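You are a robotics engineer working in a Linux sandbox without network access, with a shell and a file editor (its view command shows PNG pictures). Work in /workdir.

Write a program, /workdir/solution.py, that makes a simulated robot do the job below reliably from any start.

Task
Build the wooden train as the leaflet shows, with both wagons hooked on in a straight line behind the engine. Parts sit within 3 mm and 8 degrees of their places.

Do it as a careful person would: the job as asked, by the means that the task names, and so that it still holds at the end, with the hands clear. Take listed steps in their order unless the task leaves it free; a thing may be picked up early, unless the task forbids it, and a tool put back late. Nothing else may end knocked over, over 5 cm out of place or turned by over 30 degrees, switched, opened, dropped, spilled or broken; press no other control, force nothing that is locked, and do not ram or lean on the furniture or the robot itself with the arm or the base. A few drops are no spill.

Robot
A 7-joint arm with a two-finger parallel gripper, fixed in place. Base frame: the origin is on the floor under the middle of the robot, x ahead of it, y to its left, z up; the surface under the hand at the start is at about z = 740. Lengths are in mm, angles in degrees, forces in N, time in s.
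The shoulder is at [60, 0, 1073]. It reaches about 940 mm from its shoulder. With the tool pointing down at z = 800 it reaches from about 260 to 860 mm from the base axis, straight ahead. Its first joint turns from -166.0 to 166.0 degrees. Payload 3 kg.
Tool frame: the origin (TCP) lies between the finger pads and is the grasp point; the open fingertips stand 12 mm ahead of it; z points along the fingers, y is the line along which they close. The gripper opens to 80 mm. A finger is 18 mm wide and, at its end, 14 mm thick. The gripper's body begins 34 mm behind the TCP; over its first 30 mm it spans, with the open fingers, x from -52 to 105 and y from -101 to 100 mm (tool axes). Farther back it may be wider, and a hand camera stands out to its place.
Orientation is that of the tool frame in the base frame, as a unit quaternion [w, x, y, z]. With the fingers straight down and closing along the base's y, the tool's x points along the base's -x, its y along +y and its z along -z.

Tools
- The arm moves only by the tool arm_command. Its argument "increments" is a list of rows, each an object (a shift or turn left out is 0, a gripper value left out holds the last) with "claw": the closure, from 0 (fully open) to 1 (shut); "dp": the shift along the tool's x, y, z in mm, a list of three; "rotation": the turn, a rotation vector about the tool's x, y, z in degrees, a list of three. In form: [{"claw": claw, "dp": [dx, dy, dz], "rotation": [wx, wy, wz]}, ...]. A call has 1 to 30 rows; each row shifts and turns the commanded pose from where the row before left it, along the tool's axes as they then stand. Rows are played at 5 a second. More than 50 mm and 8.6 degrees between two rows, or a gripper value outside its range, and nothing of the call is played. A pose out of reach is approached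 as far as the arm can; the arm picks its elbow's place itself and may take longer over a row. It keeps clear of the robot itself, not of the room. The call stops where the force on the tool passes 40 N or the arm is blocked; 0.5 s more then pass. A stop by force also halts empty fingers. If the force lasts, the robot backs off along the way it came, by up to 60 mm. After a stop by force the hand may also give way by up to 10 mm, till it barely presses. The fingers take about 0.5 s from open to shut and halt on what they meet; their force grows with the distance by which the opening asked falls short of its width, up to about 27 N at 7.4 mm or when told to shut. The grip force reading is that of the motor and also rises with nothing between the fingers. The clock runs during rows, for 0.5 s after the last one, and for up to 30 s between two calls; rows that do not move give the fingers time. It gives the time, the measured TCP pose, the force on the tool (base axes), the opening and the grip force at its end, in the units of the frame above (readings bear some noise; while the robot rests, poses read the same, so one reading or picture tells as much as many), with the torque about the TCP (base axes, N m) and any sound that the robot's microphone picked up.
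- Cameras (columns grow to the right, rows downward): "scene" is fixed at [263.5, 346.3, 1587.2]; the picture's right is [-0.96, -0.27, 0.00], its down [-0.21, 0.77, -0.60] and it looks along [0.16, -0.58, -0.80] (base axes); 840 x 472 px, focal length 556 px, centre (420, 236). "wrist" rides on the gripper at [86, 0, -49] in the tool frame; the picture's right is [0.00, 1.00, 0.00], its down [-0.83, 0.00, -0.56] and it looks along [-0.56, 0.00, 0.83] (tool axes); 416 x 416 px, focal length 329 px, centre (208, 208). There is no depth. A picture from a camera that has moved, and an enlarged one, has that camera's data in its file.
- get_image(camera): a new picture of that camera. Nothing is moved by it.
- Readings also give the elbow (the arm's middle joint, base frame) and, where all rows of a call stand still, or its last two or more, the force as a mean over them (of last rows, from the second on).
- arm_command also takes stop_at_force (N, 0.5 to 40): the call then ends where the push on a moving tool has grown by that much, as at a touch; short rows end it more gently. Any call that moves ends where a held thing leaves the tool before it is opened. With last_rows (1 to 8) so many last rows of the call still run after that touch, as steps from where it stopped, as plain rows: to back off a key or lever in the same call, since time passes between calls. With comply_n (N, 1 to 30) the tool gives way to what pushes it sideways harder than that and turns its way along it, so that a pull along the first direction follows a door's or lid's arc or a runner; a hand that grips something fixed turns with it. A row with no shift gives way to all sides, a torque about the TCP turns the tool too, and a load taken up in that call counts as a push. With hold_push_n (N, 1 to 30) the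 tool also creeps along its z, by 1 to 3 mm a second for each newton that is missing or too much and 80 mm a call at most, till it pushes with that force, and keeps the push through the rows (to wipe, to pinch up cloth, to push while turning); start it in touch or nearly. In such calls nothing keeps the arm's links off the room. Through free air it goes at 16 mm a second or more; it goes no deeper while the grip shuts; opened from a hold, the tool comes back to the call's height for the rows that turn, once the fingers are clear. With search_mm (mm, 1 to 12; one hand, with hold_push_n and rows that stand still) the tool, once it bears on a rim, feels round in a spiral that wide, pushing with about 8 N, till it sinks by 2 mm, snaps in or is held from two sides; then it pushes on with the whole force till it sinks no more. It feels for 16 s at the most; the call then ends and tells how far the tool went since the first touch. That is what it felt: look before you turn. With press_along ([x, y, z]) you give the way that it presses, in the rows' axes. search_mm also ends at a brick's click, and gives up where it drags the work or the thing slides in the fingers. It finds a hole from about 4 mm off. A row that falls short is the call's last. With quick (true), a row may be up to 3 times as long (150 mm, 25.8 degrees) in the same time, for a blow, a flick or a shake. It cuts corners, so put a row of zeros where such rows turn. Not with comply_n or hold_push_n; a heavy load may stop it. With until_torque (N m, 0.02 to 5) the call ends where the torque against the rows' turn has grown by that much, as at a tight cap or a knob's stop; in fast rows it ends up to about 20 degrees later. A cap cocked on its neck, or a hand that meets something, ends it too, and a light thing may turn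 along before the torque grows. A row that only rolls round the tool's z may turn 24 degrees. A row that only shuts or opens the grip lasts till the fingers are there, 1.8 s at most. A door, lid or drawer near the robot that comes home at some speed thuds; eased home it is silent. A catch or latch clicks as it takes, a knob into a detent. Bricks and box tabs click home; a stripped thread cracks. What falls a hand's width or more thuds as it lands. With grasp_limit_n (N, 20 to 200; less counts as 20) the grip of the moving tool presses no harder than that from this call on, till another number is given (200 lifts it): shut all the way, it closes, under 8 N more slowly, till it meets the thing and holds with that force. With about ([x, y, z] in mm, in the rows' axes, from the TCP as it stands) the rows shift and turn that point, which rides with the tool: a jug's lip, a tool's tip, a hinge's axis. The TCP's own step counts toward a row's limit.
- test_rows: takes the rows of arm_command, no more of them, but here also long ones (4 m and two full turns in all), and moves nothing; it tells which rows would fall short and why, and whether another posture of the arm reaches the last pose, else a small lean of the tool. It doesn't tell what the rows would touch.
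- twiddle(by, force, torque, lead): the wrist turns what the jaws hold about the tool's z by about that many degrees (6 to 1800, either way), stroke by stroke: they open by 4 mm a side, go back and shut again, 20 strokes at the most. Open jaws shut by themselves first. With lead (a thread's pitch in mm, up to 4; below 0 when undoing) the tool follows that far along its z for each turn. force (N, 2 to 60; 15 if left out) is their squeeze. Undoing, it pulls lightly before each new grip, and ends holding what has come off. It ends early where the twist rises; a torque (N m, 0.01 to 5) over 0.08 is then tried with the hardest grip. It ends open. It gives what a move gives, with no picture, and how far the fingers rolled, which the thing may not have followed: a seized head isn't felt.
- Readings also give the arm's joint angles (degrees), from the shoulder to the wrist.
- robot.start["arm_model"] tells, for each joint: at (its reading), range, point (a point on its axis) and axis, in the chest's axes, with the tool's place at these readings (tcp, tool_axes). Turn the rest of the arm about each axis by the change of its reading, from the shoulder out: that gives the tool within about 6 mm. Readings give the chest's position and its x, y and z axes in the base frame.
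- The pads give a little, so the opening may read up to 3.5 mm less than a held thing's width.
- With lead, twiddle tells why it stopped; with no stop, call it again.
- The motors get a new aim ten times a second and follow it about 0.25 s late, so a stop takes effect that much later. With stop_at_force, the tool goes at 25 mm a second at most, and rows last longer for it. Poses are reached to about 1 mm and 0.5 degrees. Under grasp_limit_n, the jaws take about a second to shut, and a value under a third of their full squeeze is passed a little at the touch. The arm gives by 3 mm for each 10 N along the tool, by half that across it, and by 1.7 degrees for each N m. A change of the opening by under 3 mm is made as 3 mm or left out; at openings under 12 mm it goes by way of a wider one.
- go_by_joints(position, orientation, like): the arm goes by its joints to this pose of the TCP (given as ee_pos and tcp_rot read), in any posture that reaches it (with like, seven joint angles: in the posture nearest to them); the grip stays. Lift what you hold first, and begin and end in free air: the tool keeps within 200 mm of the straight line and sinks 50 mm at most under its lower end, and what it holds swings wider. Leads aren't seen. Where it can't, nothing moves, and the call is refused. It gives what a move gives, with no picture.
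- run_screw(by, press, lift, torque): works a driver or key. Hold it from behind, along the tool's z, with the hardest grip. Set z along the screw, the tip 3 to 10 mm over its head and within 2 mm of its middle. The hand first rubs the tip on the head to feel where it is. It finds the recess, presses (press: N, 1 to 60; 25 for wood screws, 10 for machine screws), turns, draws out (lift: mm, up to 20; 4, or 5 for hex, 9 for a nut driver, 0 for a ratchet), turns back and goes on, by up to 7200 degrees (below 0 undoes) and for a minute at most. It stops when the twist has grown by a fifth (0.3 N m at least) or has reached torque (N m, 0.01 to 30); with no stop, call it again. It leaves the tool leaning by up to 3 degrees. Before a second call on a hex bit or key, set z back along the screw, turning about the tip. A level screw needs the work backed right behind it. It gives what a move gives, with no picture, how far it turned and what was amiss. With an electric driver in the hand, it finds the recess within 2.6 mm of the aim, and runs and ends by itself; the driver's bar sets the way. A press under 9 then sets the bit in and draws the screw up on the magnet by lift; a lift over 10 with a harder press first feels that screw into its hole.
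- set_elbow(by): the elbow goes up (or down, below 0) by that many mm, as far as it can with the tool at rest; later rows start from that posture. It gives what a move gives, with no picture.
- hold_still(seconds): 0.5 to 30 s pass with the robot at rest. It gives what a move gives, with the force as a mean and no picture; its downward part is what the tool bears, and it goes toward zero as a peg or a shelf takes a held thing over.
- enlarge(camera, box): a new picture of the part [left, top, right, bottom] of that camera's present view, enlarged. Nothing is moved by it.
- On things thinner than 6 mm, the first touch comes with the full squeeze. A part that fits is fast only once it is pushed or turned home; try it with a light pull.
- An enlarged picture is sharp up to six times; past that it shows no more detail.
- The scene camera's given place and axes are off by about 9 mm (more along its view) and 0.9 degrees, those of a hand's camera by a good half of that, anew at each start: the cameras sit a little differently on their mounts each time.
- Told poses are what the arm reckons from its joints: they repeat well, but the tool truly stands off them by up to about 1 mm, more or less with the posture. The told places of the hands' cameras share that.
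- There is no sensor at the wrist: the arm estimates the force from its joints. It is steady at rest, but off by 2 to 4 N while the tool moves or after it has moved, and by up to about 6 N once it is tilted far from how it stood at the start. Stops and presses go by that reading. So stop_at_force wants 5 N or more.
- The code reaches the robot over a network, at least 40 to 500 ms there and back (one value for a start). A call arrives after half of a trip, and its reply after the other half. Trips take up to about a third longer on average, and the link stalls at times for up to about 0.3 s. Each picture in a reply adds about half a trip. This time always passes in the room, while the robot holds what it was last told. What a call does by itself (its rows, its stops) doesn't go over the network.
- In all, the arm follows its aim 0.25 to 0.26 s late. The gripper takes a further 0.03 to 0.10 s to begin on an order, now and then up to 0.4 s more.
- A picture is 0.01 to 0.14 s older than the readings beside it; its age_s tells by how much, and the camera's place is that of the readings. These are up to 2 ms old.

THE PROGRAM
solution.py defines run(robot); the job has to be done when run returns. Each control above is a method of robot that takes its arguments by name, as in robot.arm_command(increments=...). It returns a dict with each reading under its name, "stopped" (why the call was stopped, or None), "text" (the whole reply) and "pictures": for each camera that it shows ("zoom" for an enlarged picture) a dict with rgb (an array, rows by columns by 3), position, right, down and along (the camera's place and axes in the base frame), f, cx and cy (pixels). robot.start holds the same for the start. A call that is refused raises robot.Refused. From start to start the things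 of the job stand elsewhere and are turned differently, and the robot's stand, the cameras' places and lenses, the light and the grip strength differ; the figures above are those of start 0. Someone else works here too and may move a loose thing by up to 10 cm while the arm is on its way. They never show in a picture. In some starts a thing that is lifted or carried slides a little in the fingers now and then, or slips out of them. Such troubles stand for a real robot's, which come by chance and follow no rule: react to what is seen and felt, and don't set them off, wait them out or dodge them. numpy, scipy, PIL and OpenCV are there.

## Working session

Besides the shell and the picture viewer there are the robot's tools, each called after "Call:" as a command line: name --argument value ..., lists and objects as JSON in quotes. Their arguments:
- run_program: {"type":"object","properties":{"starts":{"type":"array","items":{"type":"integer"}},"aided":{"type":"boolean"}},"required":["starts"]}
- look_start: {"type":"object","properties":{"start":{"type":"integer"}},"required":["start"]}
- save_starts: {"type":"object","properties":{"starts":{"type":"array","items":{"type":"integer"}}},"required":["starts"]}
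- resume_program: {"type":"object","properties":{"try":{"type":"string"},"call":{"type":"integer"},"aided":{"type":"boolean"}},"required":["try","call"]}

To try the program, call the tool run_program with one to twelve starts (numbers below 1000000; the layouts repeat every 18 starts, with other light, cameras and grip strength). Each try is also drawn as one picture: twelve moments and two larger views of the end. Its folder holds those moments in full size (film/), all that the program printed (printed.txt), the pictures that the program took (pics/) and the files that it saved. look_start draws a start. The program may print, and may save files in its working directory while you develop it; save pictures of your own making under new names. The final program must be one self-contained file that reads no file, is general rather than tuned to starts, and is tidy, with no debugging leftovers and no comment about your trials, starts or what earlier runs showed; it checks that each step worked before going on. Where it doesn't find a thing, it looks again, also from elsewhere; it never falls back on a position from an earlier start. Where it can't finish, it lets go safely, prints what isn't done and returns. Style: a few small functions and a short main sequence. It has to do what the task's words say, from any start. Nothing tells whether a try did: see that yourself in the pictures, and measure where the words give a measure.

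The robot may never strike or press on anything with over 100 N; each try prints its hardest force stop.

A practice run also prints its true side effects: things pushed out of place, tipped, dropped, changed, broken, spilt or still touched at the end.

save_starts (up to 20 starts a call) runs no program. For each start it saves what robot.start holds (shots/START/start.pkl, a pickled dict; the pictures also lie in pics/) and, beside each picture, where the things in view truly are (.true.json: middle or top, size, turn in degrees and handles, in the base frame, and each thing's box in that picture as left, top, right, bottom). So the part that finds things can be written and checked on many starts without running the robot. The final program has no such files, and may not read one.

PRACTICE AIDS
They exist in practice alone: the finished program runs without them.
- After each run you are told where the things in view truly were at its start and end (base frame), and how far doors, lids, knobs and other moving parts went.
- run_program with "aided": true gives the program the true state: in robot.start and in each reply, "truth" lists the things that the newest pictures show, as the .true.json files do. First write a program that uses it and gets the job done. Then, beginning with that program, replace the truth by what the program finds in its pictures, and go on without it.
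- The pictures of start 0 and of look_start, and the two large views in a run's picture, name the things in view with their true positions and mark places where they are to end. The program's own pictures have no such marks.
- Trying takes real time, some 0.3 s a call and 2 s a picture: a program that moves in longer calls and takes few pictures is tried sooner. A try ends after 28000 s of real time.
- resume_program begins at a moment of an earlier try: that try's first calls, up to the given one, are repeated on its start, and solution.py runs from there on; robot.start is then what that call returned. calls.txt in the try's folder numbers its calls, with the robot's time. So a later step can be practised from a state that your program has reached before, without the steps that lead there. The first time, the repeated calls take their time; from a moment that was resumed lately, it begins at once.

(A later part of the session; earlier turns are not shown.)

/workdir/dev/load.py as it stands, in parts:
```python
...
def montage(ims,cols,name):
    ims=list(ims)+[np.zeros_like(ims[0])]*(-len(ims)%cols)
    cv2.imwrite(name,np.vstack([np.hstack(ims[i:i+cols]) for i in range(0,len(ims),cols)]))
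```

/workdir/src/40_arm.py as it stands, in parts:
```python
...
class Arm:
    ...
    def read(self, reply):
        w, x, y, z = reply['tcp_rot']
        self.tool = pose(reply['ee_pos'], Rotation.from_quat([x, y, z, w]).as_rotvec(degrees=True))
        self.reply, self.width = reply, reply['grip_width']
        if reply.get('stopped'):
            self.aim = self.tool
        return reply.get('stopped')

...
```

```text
truly, at the end (base frame, mm): toy engine middle [397.0, 438.0, 787.0], turned -17.0 degrees; red boiler block middle [153.0, 422.0, 760.0], turned 15.0 degrees; yellow cab block middle [226.0, 477.0, 762.0], turned -90.0 degrees; goods wagon middle [827.0, 102.0, 788.0], turned -47.0 degrees; orange long block middle [249.0, 382.0, 751.0], turned 138.0 degrees; green plank middle [362.0, 238.0, 746.0], turned 44.0 degrees; milk wagon middle [714.0, 29.0, 767.0], turned -45.0 degrees; toy milk churn middle [585.0, -73.0, 763.0], turned -50.0 degrees; toy milk churn middle [784.0, 42.0, 763.0], turned 11.0 degrees; orange tail lamp middle [519.0, 67.0, 757.0], turned 112.0 degrees; milk wagon rear wheel middle [740.0, 2.0, 757.0], turned to -0.0 degrees (shut 0.0, open 360.0); milk wagon front wheel middle [688.0, 55.0, 757.0], turned to -0.0 degrees (shut 0.0, open 360.0)
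truly, parts that move: milk wagon rear wheel turns from 0 (shut) to 360 (open) degrees: -0 at the start, -0 to -0 on the way, -0 at the end; milk wagon front wheel turns from 0 (shut) to 360 (open) degrees: -0 at the start, -0 to -0 on the way, -0 at the end
None [ 0.  -0.  -0.3 -0.3 -0.1 -0.1] [-17.4, -5.7, -1.0, 124.4, 0.2, 91.2, -0.1] [-18.  -6.   0. 124.   0.  91.   0.]
None [ 0.3  0.4  0.2  0.2 -0.   0.2] [5.1, -5.7, 1.6, 124.5, 0.0, 91.3, 0.1] [  7.  -6.   0. 124.   0.  91.   0.]
None [ 0.   0.2 -0.5 -0.  -0.  -0.1] [30.3, -5.8, 1.3, 124.5, 0.1, 91.2, -0.2] [ 32.  -6.   0. 124.   0.  91.   0.]
None [ 0.2 -0.4  0.6  0.2  0.   0.1] [54.1, -5.7, 2.5, 124.5, 0.0, 91.2, 0.0] [ 57.  -6.   0. 124.   0.  91.   0.]
None [0.5 0.3 0.3 0.  0.2 0.1] [78.6, -5.6, 3.0, 124.4, 0.2, 91.5, -0.1] [ 82.  -6.   0. 124.   0.  91.   0.]
None [ 0.8 -0.   0.8 -0.1 -0.1 -0.1] [83.2, 23.0, -1.9, 86.2, 0.8, 88.8, -0.5] [82. 23.  0. 86.  0. 89.  0.]
None [ 0.3  1.8  0.1  0.1  0.1 -0.2] [55.5, 23.2, 1.6, 85.7, -0.6, 89.1, 0.3] [57. 23.  0. 86.  0. 89.  0.]
None [ 0.6  0.6 -0.  -0.2  0.1 -0.2] [30.9, 23.2, 1.0, 85.8, -0.1, 89.1, 0.0] [32. 23.  0. 86.  0. 89.  0.]
None [-0.1  0.4  0.1 -0.1  0.1 -0.1] [6.8, 23.3, -0.2, 85.7, 0.2, 89.2, -0.1] [ 7. 23.  0. 86.  0. 89.  0.]
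None [-0.   1.3  0.6  0.   0.2 -0.1] [-17.7, 23.3, -0.6, 85.7, 0.2, 89.2, -0.1] [-18.  23.   0.  86.   0.  89.   0.]

start 4: the program ran to its end; ended at 22 s after 20 calls; force stops 0; side effects: none; picture: runs/008_start4/film.png
truly, at the start (base frame, mm): toy engine middle [546.0, -157.0, 787.0], turned -89.0 degrees; red boiler block middle [407.0, -57.0, 760.0], turned 87.0 degrees; black chimney middle [692.0, -136.0, 762.0], turned -150.0 degrees; yellow steam dome middle [411.0, -144.0, 757.0], turned 105.0 degrees; yellow cab block middle [624.0, -167.0, 762.0], turned -30.0 degrees; black cab roof middle [499.0, -2.0, 748.0], turned -90.0 degrees; goods wagon middle [583.0, -577.0, 788.0], turned -90.0 degrees; orange long block middle [478.0, -248.0, 751.0], turned 83.0 degrees; white round block middle [748.0, -556.0, 751.0], turned -36.0 degrees; teal long block middle [629.0, -349.0, 751.0], turned 4.0 degrees; yellow round block middle [649.0, -260.0, 751.0], turned -146.0 degrees; green plank middle [336.0, 99.0, 746.0], turned 77.0 degrees; milk wagon middle [482.0, -575.0, 767.0], turned -72.0 degrees; toy milk churn middle [422.0, -284.0, 763.0], turned -169.0 degrees; toy milk churn middle [448.0, -439.0, 763.0], turned -94.0 degrees; toy milk churn middle [508.0, -325.0, 763.0], turned -49.0 degrees
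truly, at the end (base frame, mm): toy engine middle [546.0, -157.0, 787.0], turned -89.0 degrees; black chimney middle [692.0, -136.0, 762.0], turned -150.0 degrees; yellow cab block middle [624.0, -167.0, 762.0], turned -30.0 degrees; goods wagon middle [583.0, -577.0, 788.0], turned -90.0 degrees; orange long block middle [478.0, -248.0, 751.0], turned 83.0 degrees; white round block middle [748.0, -556.0, 751.0], turned -36.0 degrees; teal long block middle [629.0, -349.0, 751.0], turned 4.0 degrees; yellow round block middle [649.0, -260.0, 751.0], turned -146.0 degrees; green plank middle [336.0, 99.0, 746.0], turned 77.0 degrees; milk wagon middle [482.0, -575.0, 767.0], turned -72.0 degrees; toy milk churn middle [422.0, -284.0, 763.0], turned -169.0 degrees; toy milk churn middle [448.0, -439.0, 763.0], turned -94.0 degrees; toy milk churn middle [508.0, -325.0, 763.0], turned -49.0 degrees; orange tail lamp middle [401.0, -483.0, 757.0], turned 108.0 degrees; milk wagon front wheel middle [471.0, -541.0, 757.0], turned to -0.0 degrees (shut 0.0, open 360.0); milk wagon rear wheel middle [494.0, -611.0, 757.0], turned to -0.0 degrees (shut 0.0, open 360.0)
truly, parts that move: milk wagon front wheel turns from 0 (shut) to 360 (open) degrees: -0 at the start, -0 to -0 on the way, -0 at the end; milk wagon rear wheel turns from 0 (shut) to 360 (open) degrees: -0 at the start, -0 to -0 on the way, -0 at the end
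None [-0.4 -0.1 -0.1 -0.  -0.  -0.3] [-62.6, -5.6, -3.1, 124.4, -0.2, 91.2, 0.0] [-66.  -6.   0. 124.   0.  91.   0.]
None [-0.2 -0.7  0.1 -0.2  0.1  0.3] [-49.2, -5.6, 8.1, 124.3, 0.6, 91.3, -0.4] [-41.  -6.   0. 124.   0.  91.   0.]
None [ 0.5 -0.7  0.3 -0.1 -0.   0.1] [-16.9, -5.8, 1.1, 124.5, 0.0, 91.2, -0.1] [-16.  -6.   0. 124.   0.  91.   0.]
None [ 0.8 -0.3  0.2  0.2  0.1  0.2] [7.1, -5.8, 2.2, 124.5, 0.0, 91.3, 0.1] [  9.  -6.   0. 124.   0.  91.   0.]
None [-0.5 -0.8 -0.5 -0.1 -0.1 -0. ] [29.8, -5.6, 4.3, 124.3, 0.3, 91.2, -0.5] [ 34.  -6.   0. 124.   0.  91.   0.]
None [-0.9 -0.6  0.2  0.3 -0.1 -0. ] [34.1, 23.3, 0.3, 85.7, -0.2, 89.0, 0.1] [34. 23.  0. 86.  0. 89.  0.]
None [ 0.4 -0.   0.1 -0.2  0.1 -0. ] [9.4, 23.2, -0.2, 85.7, 0.2, 89.2, -0.1] [ 9. 23.  0. 86.  0. 89.  0.]
None [ 0.5 -0.3  0.7 -0.3  0.2 -0. ] [-15.6, 23.2, -0.2, 85.8, 0.2, 89.2, -0.1] [-16.  23.   0.  86.   0.  89.   0.]
None [ 0.4 -0.7 -0.1 -0.1  0.2 -0.1] [-40.3, 23.3, -0.6, 85.6, 0.3, 89.3, -0.2] [-41.  23.   0.  86.   0.  89.   0.]
None [ 0.2 -0.6 -0.  -0.3  0.2  0. ] [-64.2, 23.2, -2.0, 85.8, 1.0, 89.1, -0.6] [-66.  23.   0.  86.   0.  89.   0.]

start 5: the program ran to its end; ended at 20 s after 20 calls; force stops 0; side effects: none; picture: runs/008_start5/film.png
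truly, at the start (base frame, mm): toy engine middle [506.0, -8.0, 787.0], turned -84.0 degrees; red boiler block middle [363.0, 131.0, 760.0], turned 16.0 degrees; black chimney middle [384.0, 255.0, 762.0], turned -74.0 degrees; yellow steam dome middle [642.0, -18.0, 757.0], turned 1.0 degrees; yellow cab block middle [324.0, -83.0, 762.0], turned 178.0 degrees; black cab roof middle [499.0, 319.0, 748.0], turned 103.0 degrees; goods wagon middle [624.0, -454.0, 788.0], turned -89.0 degrees; orange long block middle [628.0, -214.0, 751.0], turned 166.0 degrees; white round block middle [560.0, -123.0, 751.0], turned -90.0 degrees; teal long block middle [340.0, -160.0, 751.0], turned -13.0 degrees; yellow round block middle [619.0, 43.0, 751.0], turned -123.0 degrees; green plank middle [355.0, 15.0, 746.0], turned -155.0 degrees; milk wagon middle [334.0, -455.0, 767.0], turned -64.0 degrees; toy milk churn middle [369.0, -310.0, 763.0], turned -27.0 degrees; toy milk churn middle [247.0, -86.0, 763.0], turned 173.0 degrees; toy milk churn middle [522.0, -258.0, 763.0], turned -103.0 degrees
truly, at the end (base frame, mm): toy engine middle [506.0, -8.0, 787.0], turned -84.0 degrees; red boiler block middle [363.0, 131.0, 760.0], turned 16.0 degrees; black chimney middle [384.0, 255.0, 762.0], turned -74.0 degrees; yellow steam dome middle [642.0, -18.0, 757.0], turned 1.0 degrees; yellow cab block middle [324.0, -83.0, 762.0], turned 178.0 degrees; black cab roof middle [499.0, 319.0, 748.0], turned 103.0 degrees; goods wagon middle [624.0, -454.0, 788.0], turned -89.0 degrees; orange long block middle [628.0, -214.0, 751.0], turned 166.0 degrees; white round block middle [560.0, -123.0, 751.0], turned -90.0 degrees; teal long block middle [340.0, -160.0, 751.0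], turned -13.0 degrees; yellow round block middle [619.0, 43.0, 751.0], turned -123.0 degrees; green plank middle [355.0, 15.0, 746.0], turned -155.0 degrees; milk wagon middle [334.0, -455.0, 767.0], turned -64.0 degrees; toy milk churn middle [369.0, -310.0, 763.0], turned -27.0 degrees; toy milk churn middle [247.0, -86.0, 763.0], turned 173.0 degrees; toy milk churn middle [522.0, -258.0, 763.0], turned -103.0 degrees
None [-0.1  0.2 -0.8 -0.1 -0.1  0.1] [-68.5, -5.7, -0.6, 124.3, 0.0, 91.2, 0.2] [-69.  -6.   0. 124.   0.  91.   0.]
None [-0.   0.5 -0.1  0.1 -0.3 -0.1] [-45.7, -5.9, 1.6, 124.6, 0.1, 91.0, -0.2] [-44.  -6.   0. 124.   0.  91.   0.]
None [-0.3  0.3 -0.1  0.2  0.3 -0.1] [-22.5, -5.4, 3.3, 124.2, 0.1, 91.5, -0.3] [-19.  -6.   0. 124.   0.  91.   0.]
None [-0.2 -0.5  0.2  0.   0.  -0.2] [4.4, -5.6, 1.4, 124.4, 0.1, 91.2, -0.3] [  6.  -6.   0. 124.   0.  91.   0.]
None [ 0.5 -0.2  0.5  0.3  0.2  0.2] [27.8, -5.7, 3.1, 124.5, 0.0, 91.3, 0.0] [ 31.  -6.   0. 124.   0.  91.   0.]
None [ 0.2 -1.1  0.2 -0.1  0.3  0.2] [29.8, 23.4, 1.1, 85.5, -0.4, 89.4, 0.4] [31. 23.  0. 86.  0. 89.  0.]
None [ 0.4 -1.5  0.6  0.2  0.2  0.1] [5.5, 23.3, 0.4, 85.7, -0.2, 89.2, 0.2] [ 6. 23.  0. 86.  0. 89.  0.]
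None [-0.3 -1.9 -0.4 -0.3 -0.1  0.2] [-18.7, 23.2, -0.7, 85.8, 0.4, 88.9, -0.2] [-19.  23.   0.  86.   0.  89.   0.]
None [-0.2  1.7 -0.1  0.1  0.1 -0.2] [-42.6, 23.3, -1.7, 85.6, 0.5, 89.2, -0.5] [-44.  23.   0.  86.   0.  89.   0.]
None [ 0.9 -0.4 -0.  -0.   0.2 -0. ] [-67.6, 23.2, -1.8, 85.7, 0.6, 89.3, -0.5] [-69.  23.   0.  86.   0.  89.   0.]

start 6: the program ran to its end; ended at 24 s after 20 calls; force stops 0; side effects: none; picture: runs/008_start6/film.png
truly, at the start (base frame, mm): toy engine middle [273.0, 596.0, 787.0], turned -24.0 degrees; red boiler block middle [297.0, 826.0, 760.0], turned 71.0 degrees; black chimney middle [380.0, 462.0, 762.0], turned -3.0 degrees; yellow steam dome middle [477.0, 635.0, 757.0], turned 44.0 degrees; yellow cab block middle [98.0, 753.0, 762.0], turned -2.0 degrees; black cab roof middle [111.0, 608.0, 748.0], turned 55.0 degrees; goods wagon middle [641.0, 313.0, 788.0], turned -44.0 degrees; orange long block middle [351.0, 701.0, 751.0], turned 156.0 degrees; white round block middle [480.0, 116.0, 751.0], turned 176.0 degrees; teal long block middle [358.0, 397.0, 751.0], turned 145.0 degrees; yellow round block middle [439.0, 572.0, 751.0], turned -157.0 degrees; green plank middle [172.0, 484.0, 746.0], turned 37.0 degrees; milk wagon middle [580.0, 172.0, 767.0], turned -24.0 degrees; toy milk churn middle [486.0, 520.0, 763.0], turned 168.0 degrees; toy milk churn middle [409.0, 278.0, 763.0], turned -80.0 degrees; toy milk churn middle [234.0, 352.0, 763.0], turned 110.0 degrees
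truly, at the end (base frame, mm): toy engine middle [273.0, 596.0, 787.0], turned -24.0 degrees; red boiler block middle [297.0, 826.0, 760.0], turned 71.0 degrees; black chimney middle [380.0, 462.0, 762.0], turned -3.0 degrees; yellow steam dome middle [477.0, 635.0, 757.0], turned 44.0 degrees; yellow cab block middle [98.0, 753.0, 762.0], turned -2.0 degrees; black cab roof middle [111.0, 608.0, 748.0], turned 55.0 degrees; goods wagon middle [641.0, 313.0, 788.0], turned -44.0 degrees; orange long block middle [351.0, 701.0, 751.0], turned 156.0 degrees; white round block middle [480.0, 116.0, 751.0], turned 176.0 degrees; teal long block middle [358.0, 397.0, 751.0], turned 145.0 degrees; yellow round block middle [439.0, 572.0, 751.0], turned -157.0 degrees; green plank middle [172.0, 484.0, 746.0], turned 37.0 degrees; milk wagon middle [580.0, 172.0, 767.0], turned -24.0 degrees; toy milk churn middle [486.0, 520.0, 763.0], turned 168.0 degrees; toy milk churn middle [409.0, 278.0, 763.0], turned -80.0 degrees; toy milk churn middle [234.0, 352.0, 763.0], turned 110.0 degrees
None [-0.1  0.1 -0.1 -0.1 -0.1 -0.1] [4.2, -5.7, -3.8, 124.4, -0.1, 91.2, 0.2] [  0.  -6.   0. 124.   0.  91.   0.]
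None [ 0.3 -0.7  0.1 -0.1  0.1  0.3] [24.9, -5.6, 0.4, 124.4, 0.0, 91.4, 0.1] [ 25.  -6.   0. 124.   0.  91.   0.]
None [-0.3 -0.3 -0.7  0.1 -0.2 -0.1] [47.6, -5.8, 2.7, 124.4, 0.1, 91.1, -0.2] [ 50.  -6.   0. 124.   0.  91.   0.]
None [-0.7 -0.3 -0.1  0.1  0.2 -0. ] [70.4, -5.5, 4.9, 124.2, 0.2, 91.4, -0.4] [ 75.  -6.   0. 124.   0.  91.   0.]
None [-0.2 -0.3  0.1  0.1  0.1 -0.3] [98.1, -5.6, 2.3, 124.3, 0.0, 91.3, -0.4] [100.  -6.   0. 124.   0.  91.   0.]
None [-0.1 -0.2  0.7 -0.   0.1 -0. ] [98.9, 23.2, 1.8, 85.8, -0.6, 89.0, 0.4] [100.  23.   0.  86.   0.  89.   0.]
None [ 0.2  0.6  0.4  0.   0.  -0.1] [74.0, 23.2, 1.8, 85.8, -0.7, 89.0, 0.3] [75. 23.  0. 86.  0. 89.  0.]
None [ 1.  -0.4 -0.2  0.1 -0.   0.1] [49.4, 23.0, 1.2, 86.0, -0.4, 89.0, 0.4] [50. 23.  0. 86.  0. 89.  0.]
None [ 0.6 -0.5  0.3 -0.2 -0.1 -0. ] [25.6, 23.0, -0.4, 86.1, 0.4, 88.8, -0.2] [25. 23.  0. 86.  0. 89.  0.]
None [-0.   0.8  0.6 -0.   0.1 -0.1] [0.6, 23.3, -0.2, 85.7, 0.1, 89.1, -0.1] [ 0. 23.  0. 86.  0. 89.  0.]

start 7: the program ran to its end; ended at 20 s after 20 calls; force stops 0; side effects: none; picture: runs/008_start7/film.png
truly, at the start (base frame, mm): toy engine middle [502.0, 416.0, 787.0], turned -33.0 degrees; red boiler block middle [272.0, 483.0, 760.0], turned 3.0 degrees; black chimney middle [262.0, 289.0, 762.0], turned 51.0 degrees; yellow steam dome middle [420.0, 682.0, 757.0], turned -56.0 degrees; yellow cab block middle [471.0, 303.0, 762.0], turned 106.0 degrees; black cab roof middle [310.0, 228.0, 748.0], turned -132.0 degrees; goods wagon middle [918.0, 123.0, 788.0], turned -53.0 degrees; orange long block middle [477.0, 186.0, 751.0], turned 105.0 degrees; white round block middle [615.0, 260.0, 751.0], turned 12.0 degrees; teal long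 block middle [570.0, 208.0, 751.0], turned -29.0 degrees; yellow round block middle [661.0, -126.0, 751.0], turned 162.0 degrees; green plank middle [156.0, 409.0, 746.0], turned 102.0 degrees; milk wagon middle [766.0, 12.0, 767.0], turned -35.0 degrees; toy milk churn middle [507.0, 67.0, 763.0], turned -70.0 degrees; toy milk churn middle [377.0, 290.0, 763.0], turned 95.0 degrees; toy milk churn middle [557.0, 131.0, 763.0], turned 110.0 degrees
truly, at the end (base frame, mm): toy engine middle [502.0, 416.0, 787.0], turned -33.0 degrees; red boiler block middle [272.0, 483.0, 760.0], turned 3.0 degrees; black chimney middle [262.0, 289.0, 762.0], turned 51.0 degrees; yellow steam dome middle [420.0, 682.0, 757.0], turned -56.0 degrees; yellow cab block middle [471.0, 303.0, 762.0], turned 106.0 degrees; black cab roof middle [310.0, 228.0, 748.0], turned -132.0 degrees; goods wagon middle [918.0, 123.0, 788.0], turned -53.0 degrees; orange long block middle [477.0, 186.0, 751.0], turned 105.0 degrees; white round block middle [615.0, 260.0, 751.0], turned 12.0 degrees; teal long block middle [570.0, 208.0, 751.0], turned -29.0 degrees; yellow round block middle [661.0, -126.0, 751.0], turned 162.0 degrees; green plank middle [156.0, 409.0, 746.0], turned 102.0 degrees; milk wagon middle [766.0, 12.0, 767.0], turned -35.0 degrees; toy milk churn middle [507.0, 67.0, 763.0], turned -70.0 degrees; toy milk churn middle [377.0, 290.0, 763.0], turned 95.0 degrees; toy milk churn middle [557.0, 131.0, 763.0], turned 110.0 degrees
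None [-0.2  0.4  0.1  0.1  0.1 -0.2] [76.2, -5.6, 4.2, 124.3, 0.2, 91.4, -0.5] [ 80.  -6.   0. 124.   0.  91.   0.]
None [-0.2 -0.7  0.2 -0.   0.   0.2] [54.6, -5.6, 0.9, 124.4, 0.0, 91.2, 0.1] [ 55.  -6.   0. 124.   0.  91.   0.]
None [-0.   0.4 -0.2 -0.2  0.1 -0. ] [30.2, -5.6, 0.3, 124.3, 0.1, 91.3, 0.0] [ 30.  -6.   0. 124.   0.  91.   0.]
None [ 0.1  0.1 -0.3 -0.1  0.2  0.2] [8.1, -5.6, -2.5, 124.2, 0.0, 91.5, 0.4] [  5.  -6.   0. 124.   0.  91.   0.]
None [ 0.4  0.   0.2  0.1 -0.   0.2] [-16.6, -5.7, -2.8, 124.5, -0.2, 91.3, 0.5] [-20.  -6.   0. 124.   0.  91.   0.]
None [ 0.7  0.2  0.4  0.1  0.1 -0.1] [-19.4, 23.2, 0.0, 85.9, -0.1, 89.1, -0.1] [-20.  23.   0.  86.   0.  89.   0.]
None [-0.1 -0.9 -0.7 -0.1  0.1  0. ] [5.2, 23.3, 0.2, 85.6, -0.1, 89.2, 0.0] [ 5. 23.  0. 86.  0. 89.  0.]
None [ 0.6  0.4 -0.1  0.1  0.2 -0.2] [29.5, 23.2, 1.2, 85.8, -0.5, 89.2, 0.1] [30. 23.  0. 86.  0. 89.  0.]
None [-0.1 -1.  -0.3  0.3 -0.   0.2] [54.3, 23.3, 1.5, 85.7, -0.8, 89.1, 0.5] [55. 23.  0. 86.  0. 89.  0.]
None [ 0.7 -0.6 -0.3 -0.1 -0.2 -0.1] [78.7, 22.9, 2.1, 86.2, -0.7, 88.7, 0.4] [80. 23.  0. 86.  0. 89.  0.]

start 9: the program ran to its end; ended at 25 s after 20 calls; force stops 0; side effects: none; picture: runs/008_start9/film.png
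truly, at the start (base frame, mm): toy engine middle [665.0, -37.0, 787.0], turned -112.0 degrees; red boiler block middle [449.0, 18.0, 760.0], turned -151.0 degrees; black chimney middle [830.0, -59.0, 762.0], turned -171.0 degrees; yellow steam dome middle [610.0, 115.0, 757.0], turned -82.0 degrees; yellow cab block middle [790.0, -115.0, 762.0], turned -77.0 degrees; black cab roof middle [519.0, -88.0, 748.0], turned -85.0 degrees; goods wagon middle [685.0, -471.0, 788.0], turned -92.0 degrees; orange long block middle [478.0, -389.0, 751.0], turned -2.0 degrees; white round block middle [675.0, -193.0, 751.0], turned 177.0 degrees; teal long block middle [784.0, 23.0, 751.0], turned 150.0 degrees; yellow round block middle [515.0, -487.0, 751.0], turned 140.0 degrees; green plank middle [508.0, 123.0, 746.0], turned 19.0 degrees; milk wagon middle [601.0, -513.0, 767.0], turned -96.0 degrees; toy milk churn middle [774.0, -172.0, 763.0], turned -71.0 degrees; toy milk churn middle [442.0, -180.0, 763.0], turned -147.0 degrees; toy milk churn middle [425.0, -481.0, 763.0], turned 5.0 degrees
truly, at the end (base frame, mm): toy engine middle [665.0, -37.0, 787.0], turned -112.0 degrees; red boiler block middle [449.0, 18.0, 760.0], turned -151.0 degrees; black chimney middle [830.0, -59.0, 762.0], turned -171.0 degrees; yellow steam dome middle [610.0, 115.0, 757.0], turned -82.0 degrees; yellow cab block middle [790.0, -115.0, 762.0], turned -77.0 degrees; black cab roof middle [519.0, -88.0, 748.0], turned -85.0 degrees; goods wagon middle [685.0, -471.0, 788.0], turned -92.0 degrees; orange long block middle [478.0, -389.0, 751.0], turned -2.0 degrees; white round block middle [675.0, -193.0, 751.0], turned 177.0 degrees; teal long block middle [784.0, 23.0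, 751.0], turned 150.0 degrees; yellow round block middle [515.0, -487.0, 751.0], turned 140.0 degrees; green plank middle [508.0, 123.0, 746.0], turned 19.0 degrees; milk wagon middle [601.0, -513.0, 767.0], turned -96.0 degrees; toy milk churn middle [774.0, -172.0, 763.0], turned -71.0 degrees; toy milk churn middle [442.0, -180.0, 763.0], turned -147.0 degrees; toy milk churn middle [425.0, -481.0, 763.0], turned 5.0 degrees
None [-0.2 -0.2 -0.2  0.4  0.  -0.2] [38.6, -5.6, 5.7, 124.3, 0.1, 91.3, -0.6] [ 44.  -6.   0. 124.   0.  91.   0.]
None [ 0.2 -0.3 -0.  -0.   0.1 -0.1] [25.6, -5.6, -6.1, 124.3, -0.4, 91.4, 0.3] [ 19.  -6.   0. 124.   0.  91.   0.]
None [ 0.3 -0.3 -0.3 -0.1 -0.2 -0. ] [-4.1, -5.8, -1.6, 124.5, -0.1, 91.1, 0.0] [ -6.  -6.   0. 124.   0.  91.   0.]
None [ 0.5 -0.6  0.3 -0.  -0.2  0.1] [-30.5, -5.9, -0.3, 124.6, 0.0, 91.1, 0.1] [-31.  -6.   0. 124.   0.  91.   0.]
None [ 0.4 -0.6  0.3 -0.2 -0.1 -0.1] [-56.3, -5.8, 0.5, 124.6, 0.1, 91.1, -0.3] [-56.  -6.   0. 124.   0.  91.   0.]
None [-0.1 -0.1  0.6 -0.3  0.2  0. ] [-55.1, 23.3, -0.9, 85.6, 0.6, 89.2, -0.3] [-56.  23.   0.  86.   0.  89.   0.]
None [ 0.4 -0.8  0.5 -0.   0.2 -0. ] [-30.7, 23.2, -0.1, 85.8, 0.0, 89.1, -0.1] [-31.  23.   0.  86.   0.  89.   0.]
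None [ 0.4 -0.6 -0.1  0.3 -0.1 -0.1] [-5.8, 23.1, 0.2, 85.9, -0.4, 89.1, 0.0] [-6. 23.  0. 86.  0. 89.  0.]
None [0.9 0.1 0.5 0.2 0.2 0.1] [19.4, 23.2, -0.1, 85.8, -0.2, 89.2, 0.1] [19. 23.  0. 86.  0. 89.  0.]
None [-0.3 -1.2 -0.3 -0.1  0.2  0.1] [42.8, 23.4, 1.7, 85.4, -0.5, 89.3, 0.5] [44. 23.  0. 86.  0. 89.  0.]

start 10: the program ran to its end; ended at 28 s after 20 calls; force stops 0; side effects: none; picture: runs/008_start10/film.png
truly, at the start (base frame, mm): toy engine middle [559.0, -110.0, 787.0], turned -80.0 degrees; red boiler block middle [671.0, -103.0, 760.0], turned 133.0 degrees; black chimney middle [379.0, 77.0, 762.0], turned -39.0 degrees; yellow steam dome middle [668.0, -1.0, 757.0], turned -5.0 degrees; yellow cab block middle [427.0, -159.0, 762.0], turned -47.0 degrees; black cab roof middle [507.0, 171.0, 748.0], turned -77.0 degrees; goods wagon middle [674.0, -544.0, 788.0], turned -102.0 degrees; orange long block middle [573.0, -281.0, 751.0], turned -139.0 degrees; white round block middle [695.0, -289.0, 751.0], turned -100.0 degrees; teal long block middle [501.0, 36.0, 751.0], turned 22.0 degrees; yellow round block middle [331.0, -448.0, 751.0], turned 15.0 degrees; green plank middle [315.0, -82.0, 746.0], turned 87.0 degrees; milk wagon middle [429.0, -565.0, 767.0], turned -79.0 degrees; toy milk churn middle [455.0, -37.0, 763.0], turned -90.0 degrees; toy milk churn middle [344.0, -267.0, 763.0], turned 94.0 degrees; toy milk churn middle [579.0, -353.0, 763.0], turned -180.0 degrees
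truly, at the end (base frame, mm): toy engine middle [559.0, -110.0, 787.0], turned -80.0 degrees; red boiler block middle [671.0, -103.0, 760.0], turned 133.0 degrees; black chimney middle [379.0, 77.0, 762.0], turned -39.0 degrees; yellow steam dome middle [668.0, -1.0, 757.0], turned -5.0 degrees; yellow cab block middle [427.0, -159.0, 762.0], turned -47.0 degrees; black cab roof middle [507.0, 171.0, 748.0], turned -77.0 degrees; goods wagon middle [674.0, -544.0, 788.0], turned -102.0 degrees; orange long block middle [573.0, -281.0, 751.0], turned -139.0 degrees; white round block middle [695.0, -289.0, 751.0], turned -100.0 degrees; teal long block middle [501.0, 36.0, 751.0], turned 22.0 degrees; yellow round block middle [331.0, -448.0, 751.0], turned 15.0 degrees; green plank middle [315.0, -82.0, 746.0], turned 87.0 degrees; milk wagon middle [429.0, -565.0, 767.0], turned -79.0 degrees; toy milk churn middle [455.0, -37.0, 763.0], turned -90.0 degrees; toy milk churn middle [344.0, -267.0, 763.0], turned 94.0 degrees; toy milk churn middle [579.0, -353.0, 763.0], turned -180.0 degrees
None [ 0.2  0.   0.1 -0.1  0.   0.2] [17.3, -5.6, 0.9, 124.4, 0.1, 91.3, 0.1] [ 18.  -6.   0. 124.   0.  91.   0.]
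None [ 0.2  0.1  0.1  0.  -0.  -0.1] [-6.0, -5.7, -0.7, 124.5, 0.0, 91.2, 0.0] [ -7.  -6.   0. 124.   0.  91.   0.]
None [ 0.2  0.7  0.4 -0.2 -0.3  0.3] [-29.9, -5.9, -1.7, 124.7, 0.1, 91.0, 0.4] [-32.  -6.   0. 124.   0.  91.   0.]
None [ 0.4  0.   0.6 -0.3 -0.2 -0. ] [-55.4, -5.9, -1.4, 124.7, 0.1, 91.0, 0.0] [-57.  -6.   0. 124.   0.  91.   0.]
None [ 0.5  0.2  0.4  0.1 -0.2 -0.2] [-81.6, -5.8, 0.0, 124.6, 0.0, 91.1, -0.1] [-82.  -6.   0. 124.   0.  91.   0.]
None [ 0.1 -0.3  0.  -0.1  0.  -0.2] [-79.7, 23.2, -2.6, 85.8, 0.9, 89.0, -0.7] [-82.  23.   0.  86.   0.  89.   0.]
None [ 0.4 -1.   0.3  0.   0.   0.1] [-56.8, 23.1, 0.0, 86.0, 0.0, 88.9, -0.1] [-57.  23.   0.  86.   0.  89.   0.]
None [ 0.5 -0.6  0.1  0.1  0.   0.1] [-31.2, 23.2, -0.7, 85.8, 0.1, 89.2, 0.0] [-32.  23.   0.  86.   0.  89.   0.]
None [ 0.9 -0.4 -0.2  0.1  0.1  0. ] [-7.0, 23.1, 0.4, 85.9, -0.3, 89.1, 0.2] [-7. 23.  0. 86.  0. 89.  0.]
None [ 0.3 -1.5  0.1  0.1  0.2  0.1] [18.2, 23.3, 0.0, 85.6, -0.1, 89.3, 0.0] [18. 23.  0. 86.  0. 89.  0.]

start 11: the program ran to its end; ended at 19 s after 20 calls; force stops 0; side effects: none; picture: runs/008_start11/film.png
truly, at the start (base frame, mm): toy engine middle [565.0, -132.0, 787.0], turned -87.0 degrees; red boiler block middle [407.0, -211.0, 760.0], turned 80.0 degrees; black chimney middle [321.0, -11.0, 762.0], turned -66.0 degrees; yellow steam dome middle [418.0, 53.0, 757.0], turned -26.0 degrees; yellow cab block middle [516.0, 40.0, 762.0], turned -69.0 degrees; black cab roof middle [354.0, 87.0, 748.0], turned 47.0 degrees; goods wagon middle [601.0, -622.0, 788.0], turned -97.0 degrees; orange long block middle [712.0, -140.0, 751.0], turned 87.0 degrees; white round block middle [538.0, -356.0, 751.0], turned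 -118.0 degrees; teal long block middle [426.0, -67.0, 751.0], turned 12.0 degrees; yellow round block middle [476.0, -246.0, 751.0], turned -157.0 degrees; green plank middle [312.0, -171.0, 746.0], turned -104.0 degrees; milk wagon middle [489.0, -580.0, 767.0], turned -84.0 degrees; toy milk churn middle [418.0, -325.0, 763.0], turned -129.0 degrees; toy milk churn middle [355.0, -372.0, 763.0], turned 89.0 degrees; toy milk churn middle [611.0, -317.0, 763.0], turned -122.0 degrees
truly, at the end (base frame, mm): toy engine middle [565.0, -132.0, 787.0], turned -87.0 degrees; red boiler block middle [407.0, -211.0, 760.0], turned 80.0 degrees; black chimney middle [321.0, -11.0, 762.0], turned -66.0 degrees; yellow steam dome middle [418.0, 53.0, 757.0], turned -26.0 degrees; yellow cab block middle [516.0, 40.0, 762.0], turned -69.0 degrees; black cab roof middle [354.0, 87.0, 748.0], turned 47.0 degrees; goods wagon middle [601.0, -622.0, 788.0], turned -97.0 degrees; orange long block middle [712.0, -140.0, 751.0], turned 87.0 degrees; white round block middle [538.0, -356.0, 751.0], turned -118.0 degrees; teal long block middle [426.0, -67.0, 751.0], turned 12.0 degrees; yellow round block middle [476.0, -246.0, 751.0], turned -157.0 degrees; green plank middle [312.0, -171.0, 746.0], turned -104.0 degrees; milk wagon middle [489.0, -580.0, 767.0], turned -84.0 degrees; toy milk churn middle [418.0, -325.0, 763.0], turned -129.0 degrees; toy milk churn middle [355.0, -372.0, 763.0], turned 89.0 degrees; toy milk churn middle [611.0, -317.0, 763.0], turned -122.0 degrees
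None [-0.2  0.2 -0.5  0.1  0.1  0.2] [34.4, -5.6, 1.5, 124.3, 0.1, 91.4, 0.1] [ 36.  -6.   0. 124.   0.  91.   0.]
None [ 0.5 -0.3 -0.1  0.2 -0.1  0.1] [11.6, -5.8, -0.7, 124.6, -0.2, 91.1, 0.2] [ 11.  -6.   0. 124.   0.  91.   0.]
None [-0.3 -0.9  0.2  0.1  0.1  0.2] [-11.4, -5.6, -2.8, 124.4, -0.2, 91.3, 0.2] [-14.  -6.   0. 124.   0.  91.   0.]
None [-0.2 -0.2  0.2  0.1  0.1 -0.2] [-35.7, -5.5, -3.3, 124.3, -0.3, 91.4, 0.1] [-39.  -6.   0. 124.   0.  91.   0.]
None [-0.   0.   0.1  0.1  0.   0.1] [-62.4, -5.6, -1.7, 124.4, -0.2, 91.3, 0.2] [-64.  -6.   0. 124.   0.  91.   0.]
None [-0.1 -0.3 -0.   0.1  0.1  0.1] [-61.3, 23.4, -3.5, 85.5, 1.1, 89.3, -0.7] [-64.  23.   0.  86.   0.  89.   0.]
None [-0.1  0.5 -0.   0.1  0.2 -0.1] [-39.6, 23.4, 0.7, 85.5, -0.4, 89.3, 0.2] [-39.  23.   0.  86.   0.  89.   0.]
None [-0.4 -0.9 -0.2  0.  -0.1  0.1] [-14.6, 23.2, 0.5, 85.8, -0.1, 88.9, 0.1] [-14.  23.   0.  86.   0.  89.   0.]
None [ 0.4 -0.2  0.4  0.2 -0.2 -0.1] [10.9, 23.0, 0.0, 86.2, -0.2, 88.7, -0.2] [11. 23.  0. 86.  0. 89.  0.]
None [0.4 0.1 0.4 0.  0.2 0.2] [36.3, 23.2, -0.5, 85.8, 0.1, 89.1, 0.2] [36. 23.  0. 86.  0. 89.  0.]

start 12: the program ran to its end; ended at 29 s after 20 calls; force stops 0; side effects: none; picture: runs/008_start12/film.png
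truly, at the start (base frame, mm): toy engine middle [309.0, 559.0, 787.0], turned -51.0 degrees; red boiler block middle [142.0, 491.0, 760.0], turned -111.0 degrees; black chimney middle [411.0, 702.0, 762.0], turned 142.0 degrees; yellow steam dome middle [65.0, 672.0, 757.0], turned -108.0 degrees; yellow cab block middle [327.0, 793.0, 762.0], turned 1.0 degrees; black cab roof middle [261.0, 463.0, 748.0], turned -123.0 degrees; goods wagon middle [777.0, 333.0, 788.0], turned -72.0 degrees; orange long block middle [184.0, 674.0, 751.0], turned -91.0 degrees; white round block middle [446.0, 547.0, 751.0], turned 172.0 degrees; teal long block middle [95.0, 601.0, 751.0], turned -172.0 degrees; yellow round block middle [363.0, 239.0, 751.0], turned -89.0 degrees; green plank middle [308.0, 387.0, 746.0], turned -121.0 degrees; milk wagon middle [497.0, 260.0, 767.0], turned -55.0 degrees; toy milk churn middle [204.0, 553.0, 763.0], turned -128.0 degrees; toy milk churn middle [579.0, 483.0, 763.0], turned -108.0 degrees; toy milk churn middle [553.0, 390.0, 763.0], turned 118.0 degrees
truly, at the end (base frame, mm): toy engine middle [309.0, 559.0, 787.0], turned -51.0 degrees; red boiler block middle [142.0, 491.0, 760.0], turned -111.0 degrees; black chimney middle [411.0, 702.0, 762.0], turned 142.0 degrees; yellow steam dome middle [65.0, 672.0, 757.0], turned -108.0 degrees; yellow cab block middle [327.0, 793.0, 762.0], turned 1.0 degrees; black cab roof middle [261.0, 463.0, 748.0], turned -123.0 degrees; goods wagon middle [777.0, 333.0, 788.0], turned -72.0 degrees; orange long block middle [184.0, 674.0, 751.0], turned -91.0 degrees; white round block middle [446.0, 547.0, 751.0], turned 172.0 degrees; teal long block middle [95.0, 601.0, 751.0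], turned -172.0 degrees; yellow round block middle [363.0, 239.0, 751.0], turned -89.0 degrees; green plank middle [308.0, 387.0, 746.0], turned -121.0 degrees; milk wagon middle [497.0, 260.0, 767.0], turned -55.0 degrees; toy milk churn middle [204.0, 553.0, 763.0], turned -128.0 degrees; toy milk churn middle [579.0, 483.0, 763.0], turned -108.0 degrees; toy milk churn middle [553.0, 390.0, 763.0], turned 118.0 degrees
None [-0.2 -0.5 -0.5 -0.  -0.1 -0.2] [6.3, -5.7, -1.2, 124.4, -0.1, 91.2, -0.2] [  5.  -6.   0. 124.   0.  91.   0.]
None [ 0.  -0.  -0.2 -0.2 -0.2 -0.1] [28.9, -5.8, 1.2, 124.5, 0.2, 91.1, -0.2] [ 30.  -6.   0. 124.   0.  91.   0.]
None [-0.   0.3  0.5 -0.1  0.1 -0.2] [52.2, -5.6, 2.8, 124.4, 0.3, 91.3, -0.4] [ 55.  -6.   0. 124.   0.  91.   0.]
None [-0.   0.1 -0.  -0.1  0.   0.1] [76.3, -5.6, 3.7, 124.3, 0.4, 91.4, -0.2] [ 80.  -6.   0. 124.   0.  91.   0.]
None [ 0.4 -0.7  0.1 -0.1  0.1  0.1] [101.4, -5.7, 3.5, 124.4, 0.2, 91.4, -0.3] [105.  -6.   0. 124.   0.  91.   0.]
None [ 0.  -0.3  0.2 -0.3  0.2  0.1] [104.1, 23.3, 1.2, 85.6, -0.2, 89.2, 0.3] [105.  23.   0.  86.   0.  89.   0.]
None [ 0.8 -0.6 -0.1 -0.3  0.2 -0.2] [78.5, 23.3, 1.9, 85.6, -0.4, 89.4, 0.2] [80. 23.  0. 86.  0. 89.  0.]
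None [ 0.7 -0.8 -0.7 -0.1 -0.1 -0. ] [54.2, 22.9, 1.0, 86.1, -0.2, 88.8, 0.2] [55. 23.  0. 86.  0. 89.  0.]
None [-0.4  0.2  0.2 -0.1 -0.  -0.2] [29.9, 23.3, 0.3, 85.7, 0.0, 89.0, -0.1] [30. 23.  0. 86.  0. 89.  0.]
None [ 0.1 -0.3  0.6 -0.4  0.2  0.1] [5.4, 23.3, -0.5, 85.7, 0.4, 89.2, -0.2] [ 5. 23.  0. 86.  0. 89.  0.]
```

```bash
cd /workdir; python3 -c "
exec(open('dev/load.py').read())
ims=[]
for n in [0,1,2,3,4,5,6,7,9,10,11,12]:
    d=pickle.load(open(f'runs/008_start{n}/data.pkl','rb'))
    ims+=[cv2.resize(np.asarray(d['log'][i]['pic']['rgb'])[...,::-1].copy(),(300,300),interpolation=cv2.INTER_AREA) for i in (2,6,7)]
montage(ims,6,'dev/a.png')
"
```

```text
(no output)
```

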